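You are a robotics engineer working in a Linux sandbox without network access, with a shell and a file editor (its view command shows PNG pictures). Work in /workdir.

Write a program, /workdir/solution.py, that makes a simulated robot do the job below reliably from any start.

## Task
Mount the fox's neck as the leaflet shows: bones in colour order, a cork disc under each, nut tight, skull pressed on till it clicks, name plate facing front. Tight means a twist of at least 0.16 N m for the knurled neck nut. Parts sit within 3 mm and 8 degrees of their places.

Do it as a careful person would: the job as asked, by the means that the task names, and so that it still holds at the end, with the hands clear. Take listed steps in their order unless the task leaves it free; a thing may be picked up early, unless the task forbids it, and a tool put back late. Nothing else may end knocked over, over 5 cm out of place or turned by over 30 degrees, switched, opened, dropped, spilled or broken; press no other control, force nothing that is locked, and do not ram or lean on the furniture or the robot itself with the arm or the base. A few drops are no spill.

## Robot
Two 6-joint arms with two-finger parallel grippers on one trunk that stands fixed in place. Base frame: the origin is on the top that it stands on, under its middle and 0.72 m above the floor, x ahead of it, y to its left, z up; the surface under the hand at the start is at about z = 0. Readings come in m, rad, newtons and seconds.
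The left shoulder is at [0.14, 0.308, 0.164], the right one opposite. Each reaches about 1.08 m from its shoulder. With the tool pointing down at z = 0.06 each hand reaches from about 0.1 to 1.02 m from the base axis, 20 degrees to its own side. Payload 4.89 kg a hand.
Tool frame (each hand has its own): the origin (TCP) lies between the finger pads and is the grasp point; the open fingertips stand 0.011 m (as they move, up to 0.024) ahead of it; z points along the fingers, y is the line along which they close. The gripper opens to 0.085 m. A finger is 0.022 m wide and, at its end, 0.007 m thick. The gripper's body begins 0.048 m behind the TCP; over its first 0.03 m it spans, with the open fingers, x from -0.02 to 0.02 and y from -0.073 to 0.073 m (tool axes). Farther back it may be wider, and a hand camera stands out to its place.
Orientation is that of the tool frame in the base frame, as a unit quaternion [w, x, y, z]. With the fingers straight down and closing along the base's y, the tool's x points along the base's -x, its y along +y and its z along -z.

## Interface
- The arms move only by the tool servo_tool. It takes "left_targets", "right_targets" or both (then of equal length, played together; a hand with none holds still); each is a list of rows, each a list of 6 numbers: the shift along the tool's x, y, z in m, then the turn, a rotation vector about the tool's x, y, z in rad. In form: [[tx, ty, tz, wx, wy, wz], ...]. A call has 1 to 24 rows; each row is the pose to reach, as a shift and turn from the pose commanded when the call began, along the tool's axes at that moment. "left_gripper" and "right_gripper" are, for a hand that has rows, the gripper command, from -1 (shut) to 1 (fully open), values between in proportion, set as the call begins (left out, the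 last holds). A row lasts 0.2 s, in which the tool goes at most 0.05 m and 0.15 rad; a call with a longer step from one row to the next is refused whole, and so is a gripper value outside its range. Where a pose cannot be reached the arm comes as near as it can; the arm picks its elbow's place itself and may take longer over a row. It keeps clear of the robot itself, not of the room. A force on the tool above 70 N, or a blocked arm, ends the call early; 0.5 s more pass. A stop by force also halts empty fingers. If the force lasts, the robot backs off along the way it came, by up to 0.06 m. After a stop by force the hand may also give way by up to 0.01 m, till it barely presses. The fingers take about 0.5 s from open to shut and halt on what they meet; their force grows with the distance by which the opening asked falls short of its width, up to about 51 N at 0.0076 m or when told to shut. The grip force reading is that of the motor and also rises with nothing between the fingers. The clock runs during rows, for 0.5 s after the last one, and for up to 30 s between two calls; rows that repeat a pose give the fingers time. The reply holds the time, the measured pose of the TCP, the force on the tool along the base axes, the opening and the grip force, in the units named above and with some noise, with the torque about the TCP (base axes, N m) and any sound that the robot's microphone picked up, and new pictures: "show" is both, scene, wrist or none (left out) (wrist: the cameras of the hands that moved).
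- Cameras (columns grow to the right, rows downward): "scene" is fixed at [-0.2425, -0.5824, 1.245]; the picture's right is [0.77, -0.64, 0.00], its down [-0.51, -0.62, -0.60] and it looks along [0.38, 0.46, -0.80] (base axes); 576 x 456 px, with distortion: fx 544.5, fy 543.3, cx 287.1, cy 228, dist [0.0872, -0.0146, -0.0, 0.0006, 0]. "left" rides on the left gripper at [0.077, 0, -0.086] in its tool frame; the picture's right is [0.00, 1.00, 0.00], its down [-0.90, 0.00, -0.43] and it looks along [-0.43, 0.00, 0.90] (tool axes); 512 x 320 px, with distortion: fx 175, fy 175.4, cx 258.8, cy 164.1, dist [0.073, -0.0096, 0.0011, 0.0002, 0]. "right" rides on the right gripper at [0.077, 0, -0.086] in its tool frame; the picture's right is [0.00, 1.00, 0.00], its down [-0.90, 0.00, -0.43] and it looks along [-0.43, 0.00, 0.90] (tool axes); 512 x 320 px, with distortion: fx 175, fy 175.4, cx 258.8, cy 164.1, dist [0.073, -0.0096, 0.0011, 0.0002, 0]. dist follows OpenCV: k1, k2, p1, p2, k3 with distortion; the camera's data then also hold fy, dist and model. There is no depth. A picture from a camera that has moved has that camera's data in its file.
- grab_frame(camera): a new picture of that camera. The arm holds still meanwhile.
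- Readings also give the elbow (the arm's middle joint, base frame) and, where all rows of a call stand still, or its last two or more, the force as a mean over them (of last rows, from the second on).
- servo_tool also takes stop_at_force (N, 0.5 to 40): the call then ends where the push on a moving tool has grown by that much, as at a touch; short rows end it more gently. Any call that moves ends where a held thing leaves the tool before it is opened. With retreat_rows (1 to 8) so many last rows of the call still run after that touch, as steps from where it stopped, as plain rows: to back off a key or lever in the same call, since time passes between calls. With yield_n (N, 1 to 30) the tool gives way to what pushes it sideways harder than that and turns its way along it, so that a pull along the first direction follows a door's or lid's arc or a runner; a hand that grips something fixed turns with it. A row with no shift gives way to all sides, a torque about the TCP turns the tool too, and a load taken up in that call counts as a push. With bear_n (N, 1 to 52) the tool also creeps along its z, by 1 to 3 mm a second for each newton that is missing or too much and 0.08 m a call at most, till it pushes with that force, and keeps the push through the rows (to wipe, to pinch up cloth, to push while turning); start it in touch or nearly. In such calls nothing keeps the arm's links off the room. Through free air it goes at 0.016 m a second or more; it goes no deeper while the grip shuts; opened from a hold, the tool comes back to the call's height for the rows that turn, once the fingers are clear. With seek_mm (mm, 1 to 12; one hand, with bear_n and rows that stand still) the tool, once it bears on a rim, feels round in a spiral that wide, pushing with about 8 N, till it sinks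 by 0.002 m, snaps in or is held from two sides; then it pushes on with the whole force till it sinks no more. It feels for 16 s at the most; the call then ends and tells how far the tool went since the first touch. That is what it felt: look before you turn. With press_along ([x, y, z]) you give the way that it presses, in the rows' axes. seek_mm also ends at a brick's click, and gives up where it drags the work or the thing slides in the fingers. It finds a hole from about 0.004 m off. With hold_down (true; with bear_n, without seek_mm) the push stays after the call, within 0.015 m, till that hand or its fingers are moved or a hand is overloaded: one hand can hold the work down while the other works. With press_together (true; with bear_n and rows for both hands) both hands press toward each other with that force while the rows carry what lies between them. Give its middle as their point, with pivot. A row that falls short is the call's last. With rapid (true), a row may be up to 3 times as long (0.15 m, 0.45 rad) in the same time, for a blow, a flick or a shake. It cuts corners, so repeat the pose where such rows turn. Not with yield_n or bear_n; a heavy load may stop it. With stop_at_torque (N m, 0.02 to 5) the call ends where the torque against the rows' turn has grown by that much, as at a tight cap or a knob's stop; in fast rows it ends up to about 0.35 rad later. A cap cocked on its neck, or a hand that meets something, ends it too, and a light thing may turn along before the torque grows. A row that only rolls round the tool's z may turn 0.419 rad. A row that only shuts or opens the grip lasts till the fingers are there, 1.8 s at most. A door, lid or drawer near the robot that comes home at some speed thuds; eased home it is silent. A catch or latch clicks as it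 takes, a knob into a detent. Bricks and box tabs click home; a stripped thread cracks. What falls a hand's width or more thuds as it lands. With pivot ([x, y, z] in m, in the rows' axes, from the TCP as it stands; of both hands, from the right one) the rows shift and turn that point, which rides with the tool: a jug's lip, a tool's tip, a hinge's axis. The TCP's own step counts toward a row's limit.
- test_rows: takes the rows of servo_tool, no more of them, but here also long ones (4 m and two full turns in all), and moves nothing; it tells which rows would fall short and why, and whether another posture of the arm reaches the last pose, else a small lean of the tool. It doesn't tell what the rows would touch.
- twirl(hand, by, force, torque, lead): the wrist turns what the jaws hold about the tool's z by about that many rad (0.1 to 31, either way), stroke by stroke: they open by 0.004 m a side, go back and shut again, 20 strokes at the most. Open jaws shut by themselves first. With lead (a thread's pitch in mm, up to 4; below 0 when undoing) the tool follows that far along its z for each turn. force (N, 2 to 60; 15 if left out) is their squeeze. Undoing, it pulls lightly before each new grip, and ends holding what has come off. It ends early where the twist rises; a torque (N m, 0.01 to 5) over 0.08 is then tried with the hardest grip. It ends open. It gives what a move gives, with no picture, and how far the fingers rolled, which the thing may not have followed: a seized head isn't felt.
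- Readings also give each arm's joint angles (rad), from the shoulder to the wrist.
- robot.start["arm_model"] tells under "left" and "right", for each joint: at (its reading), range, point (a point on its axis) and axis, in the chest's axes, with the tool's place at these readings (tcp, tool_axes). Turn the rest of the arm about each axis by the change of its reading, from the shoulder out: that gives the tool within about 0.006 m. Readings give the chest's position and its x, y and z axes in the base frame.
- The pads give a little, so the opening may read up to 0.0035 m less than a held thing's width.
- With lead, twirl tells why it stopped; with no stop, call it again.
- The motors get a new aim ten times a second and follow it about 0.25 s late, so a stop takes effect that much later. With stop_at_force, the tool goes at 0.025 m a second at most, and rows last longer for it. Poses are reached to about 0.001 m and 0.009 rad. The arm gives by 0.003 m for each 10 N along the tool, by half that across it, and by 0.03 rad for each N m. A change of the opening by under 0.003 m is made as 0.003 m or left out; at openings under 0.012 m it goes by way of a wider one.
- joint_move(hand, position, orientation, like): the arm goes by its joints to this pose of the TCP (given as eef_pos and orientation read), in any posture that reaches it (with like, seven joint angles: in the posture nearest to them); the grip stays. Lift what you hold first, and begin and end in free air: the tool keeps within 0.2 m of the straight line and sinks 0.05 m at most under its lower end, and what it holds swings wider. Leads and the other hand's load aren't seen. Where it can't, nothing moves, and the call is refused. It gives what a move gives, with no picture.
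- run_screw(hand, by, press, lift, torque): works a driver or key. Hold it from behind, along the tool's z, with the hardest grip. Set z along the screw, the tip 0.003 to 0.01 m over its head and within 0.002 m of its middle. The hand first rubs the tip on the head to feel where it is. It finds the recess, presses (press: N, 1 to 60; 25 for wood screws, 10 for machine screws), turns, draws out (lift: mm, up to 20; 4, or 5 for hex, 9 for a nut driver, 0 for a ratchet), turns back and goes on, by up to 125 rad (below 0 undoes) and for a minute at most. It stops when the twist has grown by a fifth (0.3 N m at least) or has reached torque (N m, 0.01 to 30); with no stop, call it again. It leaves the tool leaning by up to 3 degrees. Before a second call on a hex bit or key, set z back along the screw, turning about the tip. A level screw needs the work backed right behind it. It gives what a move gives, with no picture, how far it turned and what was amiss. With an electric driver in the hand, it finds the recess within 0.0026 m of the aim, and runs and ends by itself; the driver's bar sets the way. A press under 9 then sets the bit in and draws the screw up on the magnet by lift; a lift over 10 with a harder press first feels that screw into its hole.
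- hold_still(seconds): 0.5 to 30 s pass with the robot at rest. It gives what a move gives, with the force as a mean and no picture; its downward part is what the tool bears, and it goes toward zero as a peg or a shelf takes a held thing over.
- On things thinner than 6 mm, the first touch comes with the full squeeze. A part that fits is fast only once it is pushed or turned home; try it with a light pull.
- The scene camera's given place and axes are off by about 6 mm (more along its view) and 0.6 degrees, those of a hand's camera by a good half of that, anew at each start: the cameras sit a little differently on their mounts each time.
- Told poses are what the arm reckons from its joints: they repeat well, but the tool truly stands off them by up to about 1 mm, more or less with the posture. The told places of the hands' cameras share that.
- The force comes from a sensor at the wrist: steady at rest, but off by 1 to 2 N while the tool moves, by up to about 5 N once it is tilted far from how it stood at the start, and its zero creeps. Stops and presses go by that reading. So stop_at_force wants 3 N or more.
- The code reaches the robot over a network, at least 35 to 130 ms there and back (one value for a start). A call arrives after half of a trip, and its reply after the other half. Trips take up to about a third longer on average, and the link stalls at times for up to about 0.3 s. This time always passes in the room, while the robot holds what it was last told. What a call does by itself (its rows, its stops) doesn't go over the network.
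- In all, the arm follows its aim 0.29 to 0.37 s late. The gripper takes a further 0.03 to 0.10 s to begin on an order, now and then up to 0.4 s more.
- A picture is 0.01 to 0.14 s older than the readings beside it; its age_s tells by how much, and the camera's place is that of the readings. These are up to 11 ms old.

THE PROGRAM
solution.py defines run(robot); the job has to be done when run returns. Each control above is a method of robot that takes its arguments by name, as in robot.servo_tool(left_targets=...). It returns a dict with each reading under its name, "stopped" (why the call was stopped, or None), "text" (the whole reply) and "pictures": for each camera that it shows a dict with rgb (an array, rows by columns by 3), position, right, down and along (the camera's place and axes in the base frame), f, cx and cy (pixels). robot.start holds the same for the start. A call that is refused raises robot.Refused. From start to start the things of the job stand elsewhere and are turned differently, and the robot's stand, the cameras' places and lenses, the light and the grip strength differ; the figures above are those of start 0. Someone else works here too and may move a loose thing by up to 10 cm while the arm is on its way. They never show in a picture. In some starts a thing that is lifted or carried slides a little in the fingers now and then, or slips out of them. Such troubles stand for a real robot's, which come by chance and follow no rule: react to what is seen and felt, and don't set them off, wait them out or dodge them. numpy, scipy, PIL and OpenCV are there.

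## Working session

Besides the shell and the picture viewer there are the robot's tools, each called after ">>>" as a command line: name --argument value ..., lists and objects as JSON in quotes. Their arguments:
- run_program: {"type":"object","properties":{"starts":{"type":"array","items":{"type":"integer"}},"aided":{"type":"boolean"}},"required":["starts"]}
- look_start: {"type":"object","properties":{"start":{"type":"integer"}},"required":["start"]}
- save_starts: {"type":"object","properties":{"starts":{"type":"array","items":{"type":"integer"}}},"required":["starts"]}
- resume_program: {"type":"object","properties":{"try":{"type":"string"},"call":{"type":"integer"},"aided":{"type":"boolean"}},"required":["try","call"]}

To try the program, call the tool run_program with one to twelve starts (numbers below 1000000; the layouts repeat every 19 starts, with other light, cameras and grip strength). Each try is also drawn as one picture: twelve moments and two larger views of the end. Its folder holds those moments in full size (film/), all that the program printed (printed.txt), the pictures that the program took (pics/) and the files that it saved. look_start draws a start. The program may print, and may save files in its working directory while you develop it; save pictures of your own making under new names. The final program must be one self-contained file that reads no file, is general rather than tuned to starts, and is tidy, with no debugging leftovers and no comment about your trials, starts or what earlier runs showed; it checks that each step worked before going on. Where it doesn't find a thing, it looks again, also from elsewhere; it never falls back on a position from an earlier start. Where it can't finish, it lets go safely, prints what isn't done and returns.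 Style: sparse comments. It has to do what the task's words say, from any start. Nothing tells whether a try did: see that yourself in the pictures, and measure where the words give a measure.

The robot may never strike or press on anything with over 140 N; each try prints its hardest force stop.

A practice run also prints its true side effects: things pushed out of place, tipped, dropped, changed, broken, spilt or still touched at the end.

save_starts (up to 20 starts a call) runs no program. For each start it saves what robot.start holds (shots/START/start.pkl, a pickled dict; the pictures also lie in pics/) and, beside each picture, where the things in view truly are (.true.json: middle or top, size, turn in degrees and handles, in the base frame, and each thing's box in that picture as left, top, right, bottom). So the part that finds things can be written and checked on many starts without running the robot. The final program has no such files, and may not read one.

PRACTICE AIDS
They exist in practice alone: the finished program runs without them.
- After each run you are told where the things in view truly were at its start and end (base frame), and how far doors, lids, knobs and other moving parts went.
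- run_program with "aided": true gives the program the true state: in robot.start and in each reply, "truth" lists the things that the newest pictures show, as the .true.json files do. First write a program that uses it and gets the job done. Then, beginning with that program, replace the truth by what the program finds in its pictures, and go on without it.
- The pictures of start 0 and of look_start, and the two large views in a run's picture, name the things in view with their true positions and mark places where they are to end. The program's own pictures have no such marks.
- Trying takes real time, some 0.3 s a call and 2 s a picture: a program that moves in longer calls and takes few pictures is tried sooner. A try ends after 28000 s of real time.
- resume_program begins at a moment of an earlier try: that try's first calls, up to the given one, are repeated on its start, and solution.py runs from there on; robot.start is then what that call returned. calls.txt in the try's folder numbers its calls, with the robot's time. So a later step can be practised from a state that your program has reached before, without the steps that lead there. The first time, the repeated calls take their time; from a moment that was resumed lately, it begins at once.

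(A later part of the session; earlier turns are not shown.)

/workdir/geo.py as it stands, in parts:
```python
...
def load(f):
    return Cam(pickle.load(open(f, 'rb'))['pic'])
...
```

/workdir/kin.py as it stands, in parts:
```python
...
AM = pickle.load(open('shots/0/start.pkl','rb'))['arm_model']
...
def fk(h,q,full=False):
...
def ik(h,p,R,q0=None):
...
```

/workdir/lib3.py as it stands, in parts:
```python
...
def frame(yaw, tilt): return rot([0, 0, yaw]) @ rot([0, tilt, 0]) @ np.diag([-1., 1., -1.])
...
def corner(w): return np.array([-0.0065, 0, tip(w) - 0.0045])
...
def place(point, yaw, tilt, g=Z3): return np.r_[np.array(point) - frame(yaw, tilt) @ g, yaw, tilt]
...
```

View /workdir/v/b.png

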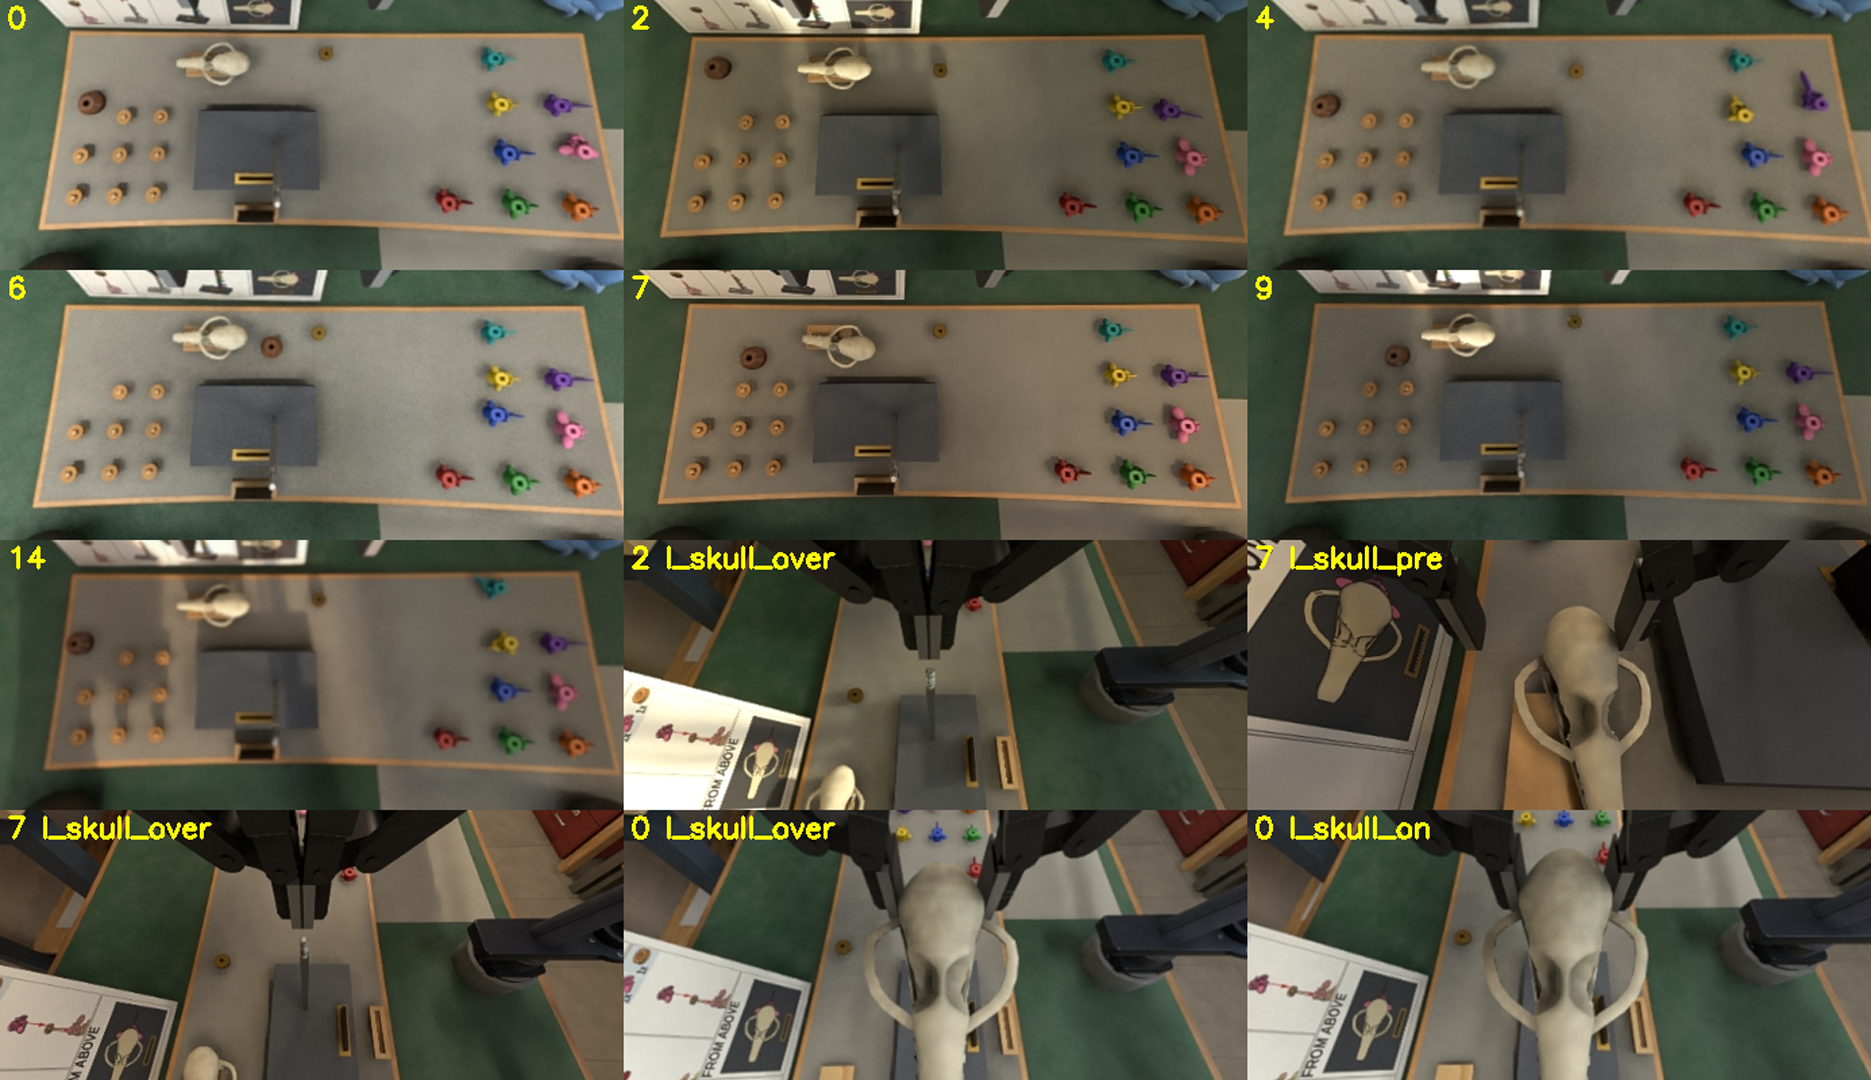

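```bash
cd /workdir && ls && cat lib3.py && cat geo.py && cat kin.py && cat show.py
```

```text
body.py
geo.py
kin.py
lib0.py
lib1.py
lib2.py
lib3.py
pics
runs
shots
show.py
solution.py
start0
t.py
v
import numpy as np, cv2, pickle
from scipy.spatial.transform import Rotation as Rot
np.set_printoptions(precision=4, suppress=True, linewidth=170)
def quat_R(q): return Rot.from_quat([q[1], q[2], q[3], q[0]]).as_matrix()
def rot(v): return Rot.from_rotvec(v).as_matrix()
def frame(yaw, tilt): return rot([0, 0, yaw]) @ rot([0, tilt, 0]) @ np.diag([-1., 1., -1.])
def tip(w): return 0.011 + np.sqrt(0.0575 ** 2 - (w / 2 - 0.0056) ** 2) - 0.044
def G(w): return float(np.clip(w / 0.085 * 2 - 1, -1, 1))
def corner(w): return np.array([-0.0065, 0, tip(w) - 0.0045])
CAM = np.array([0.0763, 0.0004, -0.086]); Z3 = np.zeros(3); UP = np.array([0, 0, 1.])
def place(point, yaw, tilt, g=Z3): return np.r_[np.array(point) - frame(yaw, tilt) @ g, yaw, tilt]
class W: last = None; truth = {}
class Arm:
    def __init__(s, robot, h):
        s.r = robot; s.h = h; W.last = W.last or robot.start; s.yaw = 0.; s.g = Z3
    def read(s, k): return np.array(W.last[s.h + '_' + k])
    def pose(s):
        R = quat_R(s.read('orientation')); yaw = np.arctan2(-R[0, 1], R[1, 1])
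        s.yaw += (yaw - s.yaw + np.pi) % (2 * np.pi) - np.pi
        return np.r_[s.read('eef_pos'), s.yaw, np.arctan2(R[2, 0], -R[2, 2])]
    def at(s): return s.read('eef_pos') + quat_R(s.read('orientation')) @ s.g
    def log(s, tag=''):
        o = W.last
        extra = [l[:150] for l in o['text'].split('\n') if not l.startswith(('left', 'right', 'chest', 'time_s'))]
        print('%6.1f' % o['time_s'], s.h[0], tag, s.at(), s.pose()[3:], 'F', s.read('contact_force'), 'w', s.read('gripper_width'), s.read('grip_force'), *extra)
    def rows(s, poses):
        p, R = s.read('eef_pos'), quat_R(s.read('orientation'))
        return [list(np.r_[R.T @ (x[:3] - p), Rot.from_matrix(R.T @ frame(*x[3:])).as_rotvec()]) for x in poses]
    def move(s, *way, grip=None, step=0.035, rstep=0.12, hold=1, log=None, **kw):
        a = s.pose(); st = []
        for b in way:
            n = max(1, int(np.ceil(max(np.linalg.norm((b - a)[:3]) / step, np.linalg.norm((b - a)[3:]) / rstep))))
            st += [a + (b - a) * (i + 1) / n for i in range(n)]; a = b
        st += [a] * hold
        while st:
            part, st = st[:24], st[24:]
            arg = {s.h + '_targets': s.rows(part)}
            if grip is not None: arg[s.h + '_gripper'] = G(grip)
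            W.last = s.r.servo_tool(**arg, **kw); s.pose()
            if W.last['stopped']: s.log('STOP %s' % log); return False
            if 'heard' in W.last['text']: s.log('heard')
        if log: s.log(log)
        return True
    def go(s, p, yaw=None, tilt=None, **kw):
        c = s.pose()
        return s.move(place(p, c[3] if yaw is None else yaw, c[4] if tilt is None else tilt, s.g), **kw)
    def settle(s, p, yaw, tilt, n=5, tol=0.00025):
        errs = []
        for k in range(n):
            s.go(p, yaw, tilt); e = s.at() - p; errs.append(np.round(e * 1000, 1).tolist())
            if np.abs(e[:2]).max() < tol: break
        print('   settle', errs)
    def grip(s, w, n=3):
        W.last = s.r.servo_tool(**{s.h + '_targets': [[0] * 6] * n, s.h + '_gripper': G(w)})
        s.log('grip %.4f' % w)
    def snap(s, name):
        o = s.r.grab_frame(camera=s.h); pic = o['pictures'][s.h]
        pickle.dump(dict(pic=pic, hand=s.h, last={k: v for k, v in W.last.items() if k != 'pictures'}, truth=o.get('truth')), open(name + '.pkl', 'wb'))
        W.truth = o.get('truth'); return pic
    def where(s, name):
        for t in W.truth or []:
            if name in t['name']:
                print('   truth', t['name'], t['centre'], t['yaw'], t['tilt'], t['foot_top_z']); return t
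import numpy as np, cv2, pickle
from scipy.spatial.transform import Rotation as Rot
from lib0 import *
class Cam:
    def __init__(s, pic):
        s.rgb = pic['rgb']; s.p = np.array(pic['position'], float)
        R = np.array([pic['right'], pic['down'], pic['along']], float).T
        u, _, v = np.linalg.svd(R); s.R = u @ v
        s.K = np.array([[pic['f'], 0, pic['cx']], [0, pic['fy'], pic['cy']], [0, 0, 1.]]); s.d = np.array(pic['dist'], float)
    def proj(s, P):
        P = np.asarray(P, float); q = (P - s.p) @ s.R
        x, y = q[..., 0] / q[..., 2], q[..., 1] / q[..., 2]
        k1, k2, p1, p2, k3 = s.d; r2 = x * x + y * y; g = 1 + r2 * (k1 + r2 * (k2 + r2 * k3))
        return np.stack([s.K[0, 0] * (x * g + 2 * p1 * x * y + p2 * (r2 + 2 * x * x)) + s.K[0, 2], s.K[1, 1] * (y * g + p1 * (r2 + 2 * y * y) + 2 * p2 * x * y) + s.K[1, 2]], -1)
    def ray(s, uv):
        n = cv2.undistortPointsIter(np.array(uv, float).reshape(-1, 1, 2), s.K, s.d, None, None, (3, 50, 1e-9)).reshape(-1, 2)
        d = np.c_[n, np.ones(len(n))] @ s.R.T
        return d / np.linalg.norm(d, axis=1)[:, None]
    def onplane(s, uv, v, ax=2):
        d = s.ray(uv); return s.p + d * ((v - s.p[ax]) / d[:, ax])[:, None]
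    def ortho(s, o, ex, ey, w, h, res):
        a = (np.arange(int(w / res)) - (int(w / res) - 1) / 2) * res; b = (np.arange(int(h / res)) - (int(h / res) - 1) / 2) * res
        P = np.array(o) + a[None, :, None] * np.array(ex) + b[:, None, None] * np.array(ey)
        uv = s.proj(P).astype(np.float32)
        return cv2.remap(s.rgb, uv[..., 0], uv[..., 1], cv2.INTER_CUBIC)
def load(f):
    return Cam(pickle.load(open(f, 'rb'))['pic'])
def grid(im, res, step=0.005, col=(255, 255, 255)):
    im = im.copy(); h, w = im.shape[:2]; n = step / res
    for i in range(-int(w / 2 / n), int(w / 2 / n) + 1):
        for j in range(-int(h / 2 / n), int(h / 2 / n) + 1):
            c = (int(round((w - 1) / 2 + i * n)), int(round((h - 1) / 2 + j * n)))
            cv2.circle(im, c, 2 if (i == 0 or j == 0) else 1, (255, 255, 0) if i % 2 == 0 and j % 2 == 0 else col, -1)
    return im
def save(name, im): cv2.imwrite('v/' + name + '.png', np.ascontiguousarray(im[:, :, ::-1]))
def tri(cams, uvs):
    A = np.zeros((3, 3)); b = np.zeros(3)
    for c, uv in zip(cams, uvs):
        d = c.ray(uv)[0]; M = np.eye(3) - np.outer(d, d); A += M; b += M @ c.p
    return np.linalg.solve(A, b)
import numpy as np, pickle
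from lib0 import *
AM = pickle.load(open('shots/0/start.pkl','rb'))['arm_model']
J=[0,1,3,4,5,6]
def fk(h,q,full=False):
    m=AM[h]; R=np.eye(3); t=np.array([0,0,0.164]); pts=[]; axs=[]
    for k,j in enumerate(J):
        a=np.array(m['axis'][j]); a=a/np.linalg.norm(a); p=np.array(m['point'][j])
        pts.append(R@p+t); axs.append(R@a)
        Q=Rot.from_rotvec(a*(q[k]-m['at'][j])).as_matrix()
        t=t+R@(p-Q@p); R=R@Q
    P=R@np.array(m['tcp'])+t; T=R@np.array(m['tool_axes']).T
    return (P,T,np.array(pts),np.array(axs)) if full else (P,T)
def ik(h,p,R,q0=None):
    m=AM[h]; q=np.array([m['at'][j] for j in J]) if q0 is None else np.array(q0)
    P0,T0=fk(h,q); w=Rot.from_matrix(R@T0.T).as_rotvec()
    for f in list(np.linspace(0,1,15))+[1]*8:
        pt=P0+(p-P0)*f; Rt=Rot.from_rotvec(w*f).as_matrix()@T0
        for _ in range(2):
            P,T,pts,axs=fk(h,q,True)
            e=np.r_[pt-P,Rot.from_matrix(Rt@T.T).as_rotvec()]
            Jm=np.vstack([np.cross(axs,P-pts).T,axs.T])
            q=q+np.clip(np.linalg.solve(Jm.T@Jm+1e-5*np.eye(6),Jm.T@e),-.3,.3)
    lo,hi=np.array([m['range'][j] for j in J]).T
    return q,np.linalg.norm(e),min((q-lo).min(),(hi-q).min())
import sys,pickle,cv2,numpy as np
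# show.py out scale rot cols files...
out=sys.argv[1]; sc=float(sys.argv[2]); rot=int(sys.argv[3]); cols=int(sys.argv[4])
ims=[]
for f in sys.argv[5:]:
    if f.endswith('.pkl'):
        d=pickle.load(open(f,'rb')); im=d['pic']['rgb'][:,:,::-1].copy()
    else: im=cv2.imread(f)
    if rot: im=im[::-1,::-1].copy()
    im=cv2.resize(im,None,fx=sc,fy=sc,interpolation=cv2.INTER_CUBIC)
    cv2.putText(im,f.split('/')[-1][:-4],(5,20),0,0.6,(0,255,255),2)
    ims.append(im)
while len(ims)%cols: ims.append(np.zeros_like(ims[0]))
cv2.imwrite('v/'+out+'.png',np.vstack([np.hstack(ims[i:i+cols]) for i in range(0,len(ims),cols)]))
```

```bash
cd /workdir && cat body.py && ls runs runs/012_start0 && python3 -c "
import json
print(json.dumps(json.load(open('shots/0/pics/000_scene.true.json')))[:3000])"
```

```text
T = 0.87
BONES = dict(purple=(0.367, -0.379), blue=(0.291, -0.29), teal=(0.443, -0.29), green=(0.215, -0.29), yellow=(0.367, -0.29), orange=(0.215, -0.378), red=(0.215, -0.19), pink=(0.291, -0.38))
def run(robot):
    L, R = Arm(robot, 'left'), Arm(robot, 'right')
    def look(A, c, yaw, tilt, name, **kw):
        A.move(place(c, yaw, tilt, CAM), hold=2, **kw); A.snap(name)
    def up(A, z=0.33):
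        p = A.pose(); p[2] = z; A.move(p)
    def rel(A, d, n=8, **kw):
        F = quat_R(A.read('orientation'))
        W.last = robot.servo_tool(**{A.h + '_targets': [list(F.T @ np.array(d) * (i + 1) / n) + [0, 0, 0] for i in range(n)]}, **kw); A.log('rel')
    def seek(A, n, mm):
        W.last = robot.servo_tool(**{A.h + '_targets': [[0] * 6] * 3}, bear_n=n, seek_mm=mm); A.log('seek'); print([l for l in W.last['text'].split('\n') if not l.startswith(('left', 'right', 'chest', 'time_s'))])
    up(R, 0.35); up(L, 0.35)
    R.move(np.array([0.4, -0.25, 0.35, 0, 0.3]))
    look(R, [0.39, -0.24, 0.38], 0, 0.3, 'r_survey')
    look(L, [0.39, 0.26, 0.40], 0, 0.3, 'l_survey'); col = L.where('collar')
    look(L, [0.39, 0.08, 0.44], 0, 0.3, 'l_survey2')
    up(L); L.g = corner(0.085)
    L.go([0.34, 0.30, 0.3], 0.6, T); L.go([0.34, 0.335, 0.075], 0.6, T); L.snap('l_disc0')
    L.go([0.22, 0.395, 0.075], 0.3, T); L.snap('l_disc1')
    L.go([0.28, 0.275, 0.075], 0.6, T, grip=0.04, hold=3); L.snap('l_disc2')
    L.g = corner(0.024); L.go([0.28, 0.275, 0.02], 0.6, T, stop_at_force=5, step=0.005); L.snap('l_disc3'); L.grip(0.018); L.go([0.28, 0.275, 0.26], 0.6, T)
    L.go([0.3, 0.08, 0.26], 1.0, T); L.snap('l_disc_over'); L.where('disc'); L.go([0.28, 0.275, 0.26], 0.6, T); L.go([0.28, 0.275, 0.04], 0.6, T)
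    L.go([0.28, 0.275, 0.021], 0.6, T, stop_at_force=5, step=0.005); L.grip(0.04); L.go([0.28, 0.275, 0.1], 0.6, T); L.grip(0.085); L.g = corner(0.085)
    if col and col['centre'][1] > 0.25:
        c = col['centre']; yw = 0.7 if c[0] < 0.38 else 1.3
        L.go([c[0], c[1], 0.1], yw, T); L.go([c[0], c[1], 0.075], yw, T); L.snap('l_collar')
    up(L, 0.28); yaw = 1.0; u = np.array([np.cos(yaw), np.sin(yaw), 0]); v = np.array([-u[1], u[0], 0])
    def rodviews(A, yaw, tag):
        u = np.array([np.cos(yaw), np.sin(yaw), 0]); v = np.array([-u[1], u[0], 0]); r = np.array([0.3, 0.08, 0.33])
        r[2] = 0.31
        A.move(place(r + u * 0.04 + UP * 0.1, yaw, T, CAM)); look(A, r + u * 0.06 + UP * 0.02, yaw, T, tag + '2'); A.move(place(r + u * 0.085, yaw, T, CAM))
        look(A, r + u * 0.085 + v * 0.06, yaw, T, tag + '0'); look(A, r + u * 0.085 - v * 0.06, yaw, T, tag + '1')
        A.move(place(r + u * 0.06, yaw, T, CAM), place(r + u * 0.04 + UP * 0.1, yaw, T, CAM))
    rodviews(L, 1.0, 'l_rod')
    L.g = Z3; L.go([0.33, 0.15, 0.33], 0, 0.2); L.go([0.33, 0.12, 0.33], -1.57, 0)
    L.go([0.43, 0.10, 0.3], -1.57, 0); look(L, [0.43, 0.24, 0.22], -1.57, 0, 'l_skull0')
    up(L)
    L.go([0.19, 0.122, 0.33], -1.57, 0, grip=0.03); look(L, [0.15, 0.13, 0.2], -1.57, 0, 'l_plate0'); look(L, [0.192, 0.15, 0.19], -1.57, 0, 'l_plate1')
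    L.go([0.192, 0.122, 0.09], -1.57, 0); L.snap('l_plate2'); L.go([0.192, 0.122, 0.054], -1.57, 0, stop_at_force=5, step=0.005, log='at'); L.grip(0.0); L.snap('l_plate_grip')
    L.go([0.192, 0.122, 0.095], -1.57, 0, step=0.008); L.go([0.215, 0.10, 0.095], -1.57, 0); L.snap('l_slot0'); L.go([0.215, 0.122, 0.095], -1.57, 0)
    L.settle(np.array([0.246, 0.122, 0.08]), -1.57, 0, n=8, tol=0.0003); L.snap('l_plate_over')
    rel(L, [0, 0, -0.025], stop_at_force=4)
    if L.at()[2] > 0.069: seek(L, 8, 2)
    L.snap('l_plate_in'); L.grip(0.02); rel(L, [0, 0, 0.05], 3); L.snap('l_plate_out'); L.where('plate'); up(L)
    L.go([0.33, 0.3, 0.33], 0, 0.3); L.move(np.array([0.33, 0.55, 0.3, 0.6, T]))
    R.g = corner(0.085)
    R.go([0.33, -0.1, 0.06], 0, T); R.snap('r_fing0'); R.grip(0.04); R.snap('r_fing1'); R.grip(0.085)
    R.go([0.44, 0.0, 0.1], -0.6, T); R.go([0.44, 0.0, 0.07], -0.6, T); R.snap('r_nut'); R.go([0.33, -0.25, 0.12], 0, T)
    for name in ['red', 'green', 'orange', 'pink', 'purple', 'teal', 'yellow', 'blue']:
        R.go(np.r_[BONES[name], 0.075], 1.0 if name == 'red' else 1.57, T, hold=2); R.snap('r_' + name)
    up(R, 0.3); rodviews(R, 1.57, 'r_rod')
    R.g = Z3; R.go([0.35, -0.05, 0.33], 0, 0.3); R.go([0.35, -0.15, 0.33], -1.57, T); rodviews(R, -1.57, 'r_rodb')
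    R.go([0.4, -0.05, 0.33], -1.0, 0, grip=0.045); R.go([0.44, 0, 0.08], -1.0, 0); R.snap('r_nut1')
    R.go([0.44, 0, 0.0355], -1.0, 0, stop_at_force=5, step=0.005, log='nut'); R.grip(0.0); R.snap('r_nut_grip')
    R.grip(0.045)
    up(R); R.move(np.array([0.33, -0.3, 0.3, 0, T]))
    L.go([0.35, 0.3, 0.33], 0, 0); L.go([0.43, 0.141, 0.33], -1.57, 0, grip=0.07); L.go([0.43, 0.141, 0.09], -1.57, 0)
    L.go([0.43, 0.141, 0.052], -1.57, 0, stop_at_force=5, step=0.005, log='skull'); L.snap('l_skull_pre'); L.grip(0.0); L.snap('l_skull_grip'); L.where('skull')
    L.go([0.43, 0.141, 0.31], -1.57, 0); L.settle(np.array([0.30, 0.081, 0.295]), -1.57, 0); L.snap('l_skull_over'); L.where('skull')
    rel(L, [0, 0, -0.025], stop_at_force=4)
    if L.at()[2] > 0.28: seek(L, 8, 3)
    for k in range(8):
        rel(L, [0, 0, -0.003], 3)
        if 'click' in W.last['text'] or L.read('contact_force')[2] > 45: break
    L.snap('l_skull_on'); L.where('skull')
    L.grip(0.07); rel(L, [0, 0, 0.06], 4); L.snap('l_skull_out'); L.where('skull')
runs:
002_start0
003_start0
004_start0
005_start0
006_start0
007_start8
008_start8
009_start0
010_start0
011_start8
012_start0
012_start14
012_start2
012_start4
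012_start6
012_start7
012_start9

runs/012_start0:
calls.txt
film
film.png
l_collar.pkl
l_disc0.pkl
l_disc1.pkl
l_disc2.pkl
l_disc3.pkl
l_disc_over.pkl
l_plate0.pkl
l_plate1.pkl
l_plate2.pkl
l_plate_grip.pkl
l_plate_in.pkl
l_plate_out.pkl
l_plate_over.pkl
l_rod0.pkl
l_rod1.pkl
l_rod2.pkl
l_skull0.pkl
l_skull_grip.pkl
l_skull_on.pkl
l_skull_out.pkl
l_skull_over.pkl
l_skull_pre.pkl
l_slot0.pkl
l_survey.pkl
l_survey2.pkl
pics
printed.txt
r_blue.pkl
r_fing0.pkl
r_fing1.pkl
r_green.pkl
r_nut.pkl
r_nut1.pkl
r_nut_grip.pkl
r_orange.pkl
r_pink.pkl
r_purple.pkl
r_red.pkl
r_rod0.pkl
r_rod1.pkl
r_rod2.pkl
r_rodb0.pkl
r_rodb1.pkl
r_rodb2.pkl
r_survey.pkl
r_teal.pkl
r_yellow.pkl
solution.py
{"time_s": 0.0, "things": [{"name": "slate plinth", "centre": [0.29, 0.11, 0.126], "size": [0.2, 0.12, 0.233], "yaw": -90.0, "tilt": 0, "foot_top_z": [0.009, 0.242], "box": [245, 193, 296, 278]}, {"name": "wooden collar", "centre": [0.363, 0.394, 0.018], "size": [0.04, 0.038, 0.018], "yaw": -58.0, "tilt": 0, "foot_top_z": [0.009, 0.027], "box": [238, 166, 251, 178]}, {"name": "cork disc", "centre": [0.22, 0.275, 0.02], "size": [0.024, 0.024, 0.004], "yaw": -90.0, "tilt": 0, "foot_top_z": [0.018, 0.022], "box": [225, 214, 233, 221]}, {"name": "purple neck bone", "centre": [0.367, -0.401, 0.018], "size": [0.066, 0.038, 0.017], "yaw": -90.0, "tilt": 0, "foot_top_z": [0.009, 0.026], "box": [431, 347, 456, 370]}, {"name": "cork disc", "centre": [0.22, 0.335, 0.02], "size": [0.024, 0.024, 0.004], "yaw": -90.0, "tilt": 0, "foot_top_z": [0.018, 0.022], "box": [215, 202, 221, 209]}, {"name": "blue neck bone", "centre": [0.291, -0.308, 0.018], "size": [0.057, 0.042, 0.017], "yaw": -90.0, "tilt": 0, "foot_top_z": [0.009, 0.026], "box": [381, 338, 403, 359]}, {"name": "teal neck bone", "centre": [0.443, -0.305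, 0.018], "size": [0.051, 0.044, 0.017], "yaw": -90.0, "tilt": 0, "foot_top_z": [0.009, 0.026], "box": [424, 304, 443, 321]}, {"name": "cork disc", "centre": [0.28, 0.275, 0.02], "size": [0.024, 0.024, 0.004], "yaw": -90.0, "tilt": 0, "foot_top_z": [0.018, 0.022], "box": [242, 204, 250, 210]}, {"name": "green neck bone", "centre": [0.215, -0.303, 0.018], "size": [0.047, 0.044, 0.017], "yaw": -90.0, "tilt": 0, "foot_top_z": [0.009, 0.026], "box": [358, 357, 377, 375]}, {"name": "cork disc", "centre": [0.28, 0.335, 0.02], "size": [0.024, 0.024, 0.004], "yaw": -90.0, "tilt": 0, "foot_top_z": [0.018, 0.022], "box": [230, 192, 238, 198]}, {"name": "yellow neck bone", "centre": [0.367, -0.302, 0.018], "size": [0.045, 0.042, 0.017], "yaw": -90.0, "tilt": 0, "foot_top_z": [0.009, 0.026], "box": [403, 321, 420, 337]}, {"name": "cork disc", "centre": [0.28, 0.395, 0.02], "size": [0.024, 0.024, 0.004], "yaw": -90.0, "tilt": 0, "foot_top_z": [0.018, 0.022], "box": [220, 180, 226, 187]}, {"name": "orange neck bone", "centre": [0.215, -0.389, 0.018], "size": [0.043, 0.04, 0.017], "yaw": -90.0, "tilt": 0, "foot_top_z": [0.009, 0.026], "box": [386, 385, 404, 404]}, {"name": "cork disc", "centre": [0.34, 0.275, 0.02], "size": [0.024, 0.024, 0.004], "yaw": -90.0, "tilt": 0, "foot_top_z": [0.018, 0.022], "box": [258, 194, 266, 201]}, {"name": "red neck bone", "centre": [0.215, -0.206, 0.018], "size": [0.052, 0.036, 0.017], "yaw": -90.0, "tilt": 0, "foot_top_z": [0.009, 0.026], "box": [335, 328, 348, 345]}, {"name": "cork disc", "centre": [0.34, 0.335, 0.02], "size": [0.024, 0.024, 0.004], "yaw": -90.0, "tilt": 0, "foot_top_z": [0.018, 0.022], "box": [246, 182, 254, 189]}]}
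```

```bash
cd /workdir && python3 show.py a 1.5 0 2 runs/012_start0/l_survey2.pkl runs/012_start0/r_survey.pkl runs/012_start0/l_survey.pkl runs/012_start0/l_rod2.pkl runs/012_start0/r_blue.pkl runs/012_start0/l_disc1.pkl
```

```text
(no output)
```

View /workdir/v/a.png

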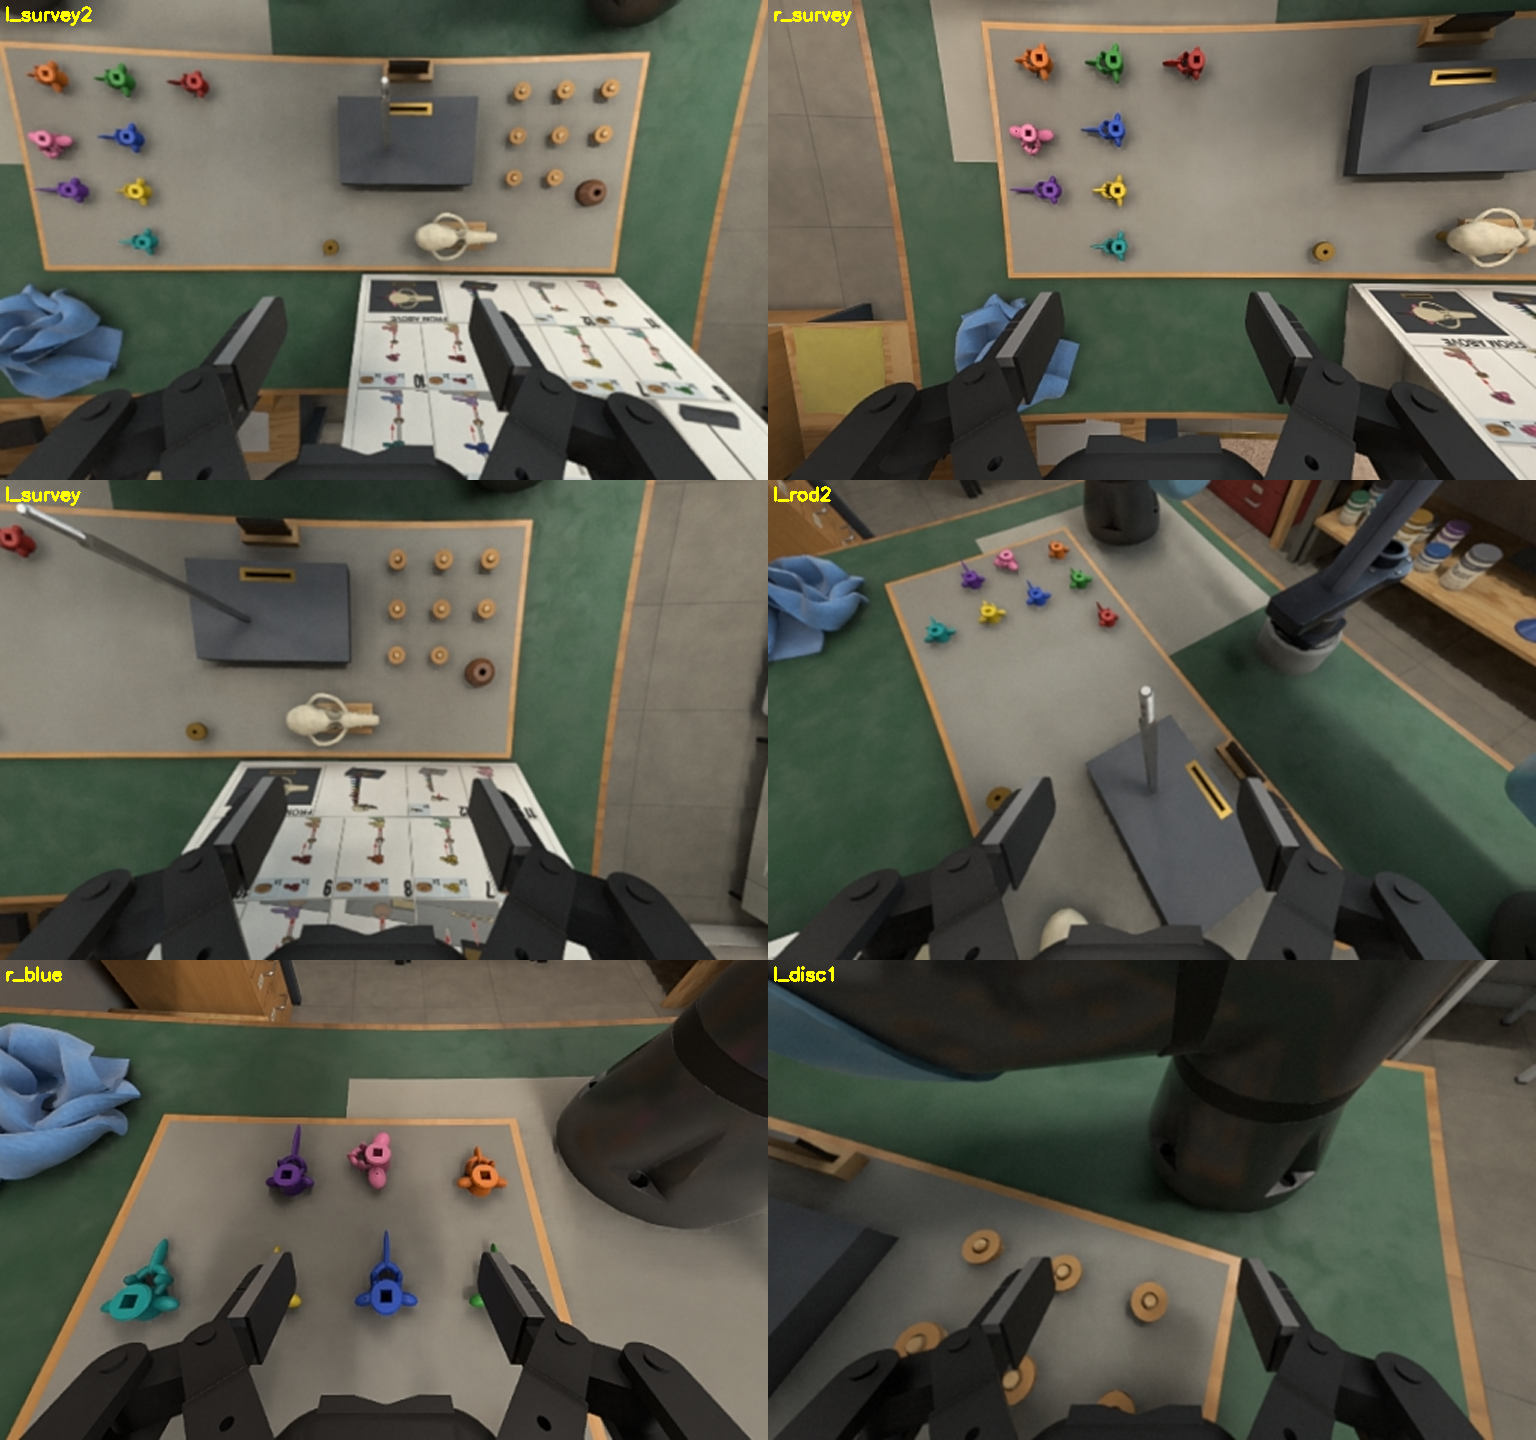

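View /workdir/start0/pics/000_scene.png

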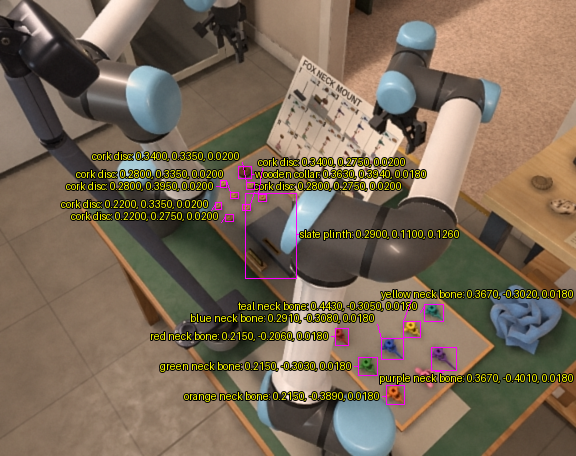

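```bash
cd /workdir && cat > t.py <<'E'
from kin import *
import lib3 as l3
np.set_printoptions(precision=3,suppress=True,linewidth=200)
for h in ['left','right']:
    m=AM[h]
    print(h)
    for k in m: print(k, np.array(m[k]).round(4).tolist())
B = dict(purple=(0.367, -0.379), blue=(0.291, -0.29), teal=(0.443, -0.29), green=(0.215, -0.29), orange=(0.215, -0.378), red=(0.215, -0.19), pink=(0.291, -0.38))
def show(h,name,p,yaw,T=0.87):
    x=l3.place(p,yaw,T,l3.corner(0.042)); q,e,mg=ik(h,x[:3],l3.frame(yaw,T)); P,R,pts,axs=fk(h,q,True)
    print(h,name,yaw,'q',q,'e %.4f mg %.2f'%(e,mg),'pts',pts[2:].round(2).tolist())
for n,b in B.items(): show('left',n,[*b,0.018],1.57)
for z in [0.06,0.15,0.27]:
    for y in [1.0,1.57,1.9]: show('left','rod',[0.3,0.08,z],y)
    show('right','rod',[0.3,0.08,z],1.57)
E
python3 t.py
```

```text
left
at [-0.6203, -0.2847, 0.0, 1.8399, 1.5556, 1.5703, -0.6185]
range [[-2.9671, 2.9671], [-1.6581, 1.9548], [0.0, 0.0], [0.0349, 2.8623], [-1.1519, 4.7648], [-2.9671, 2.9671], [-3.0543, 3.0543]]
point [[0.06, 0.42, 0.0], [0.1402, 0.3077, 0.0], [0.1402, 0.3077, 0.0], [-0.033, 0.3449, 0.4079], [0.2859, 0.5728, 0.414], [0.3597, 0.4694, 0.414], [0.4411, 0.5275, 0.3141]]
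axis [[0.0, 0.0, -1.0], [-0.5813, 0.8137, 0.0], [0.0, 0.0, 0.0], [-0.5813, 0.8137, 0.0], [0.5813, -0.8137, 0.0], [0.8137, 0.5813, 0.0003], [-0.0006, 0.0002, 1.0]]Traceback (most recent call last):
  File "/workdir/t.py", line 7, in <module>
    for k in m: print(k, np.array(m[k]).round(4).tolist())
                         ~~~~~~~~~~~~~~~~~~~~^^^
numpy._core._exceptions._UFuncOutputCastingError: Cannot cast ufunc 'multiply' output from dtype('float64') to dtype('bool') with casting rule 'same_kind'
```

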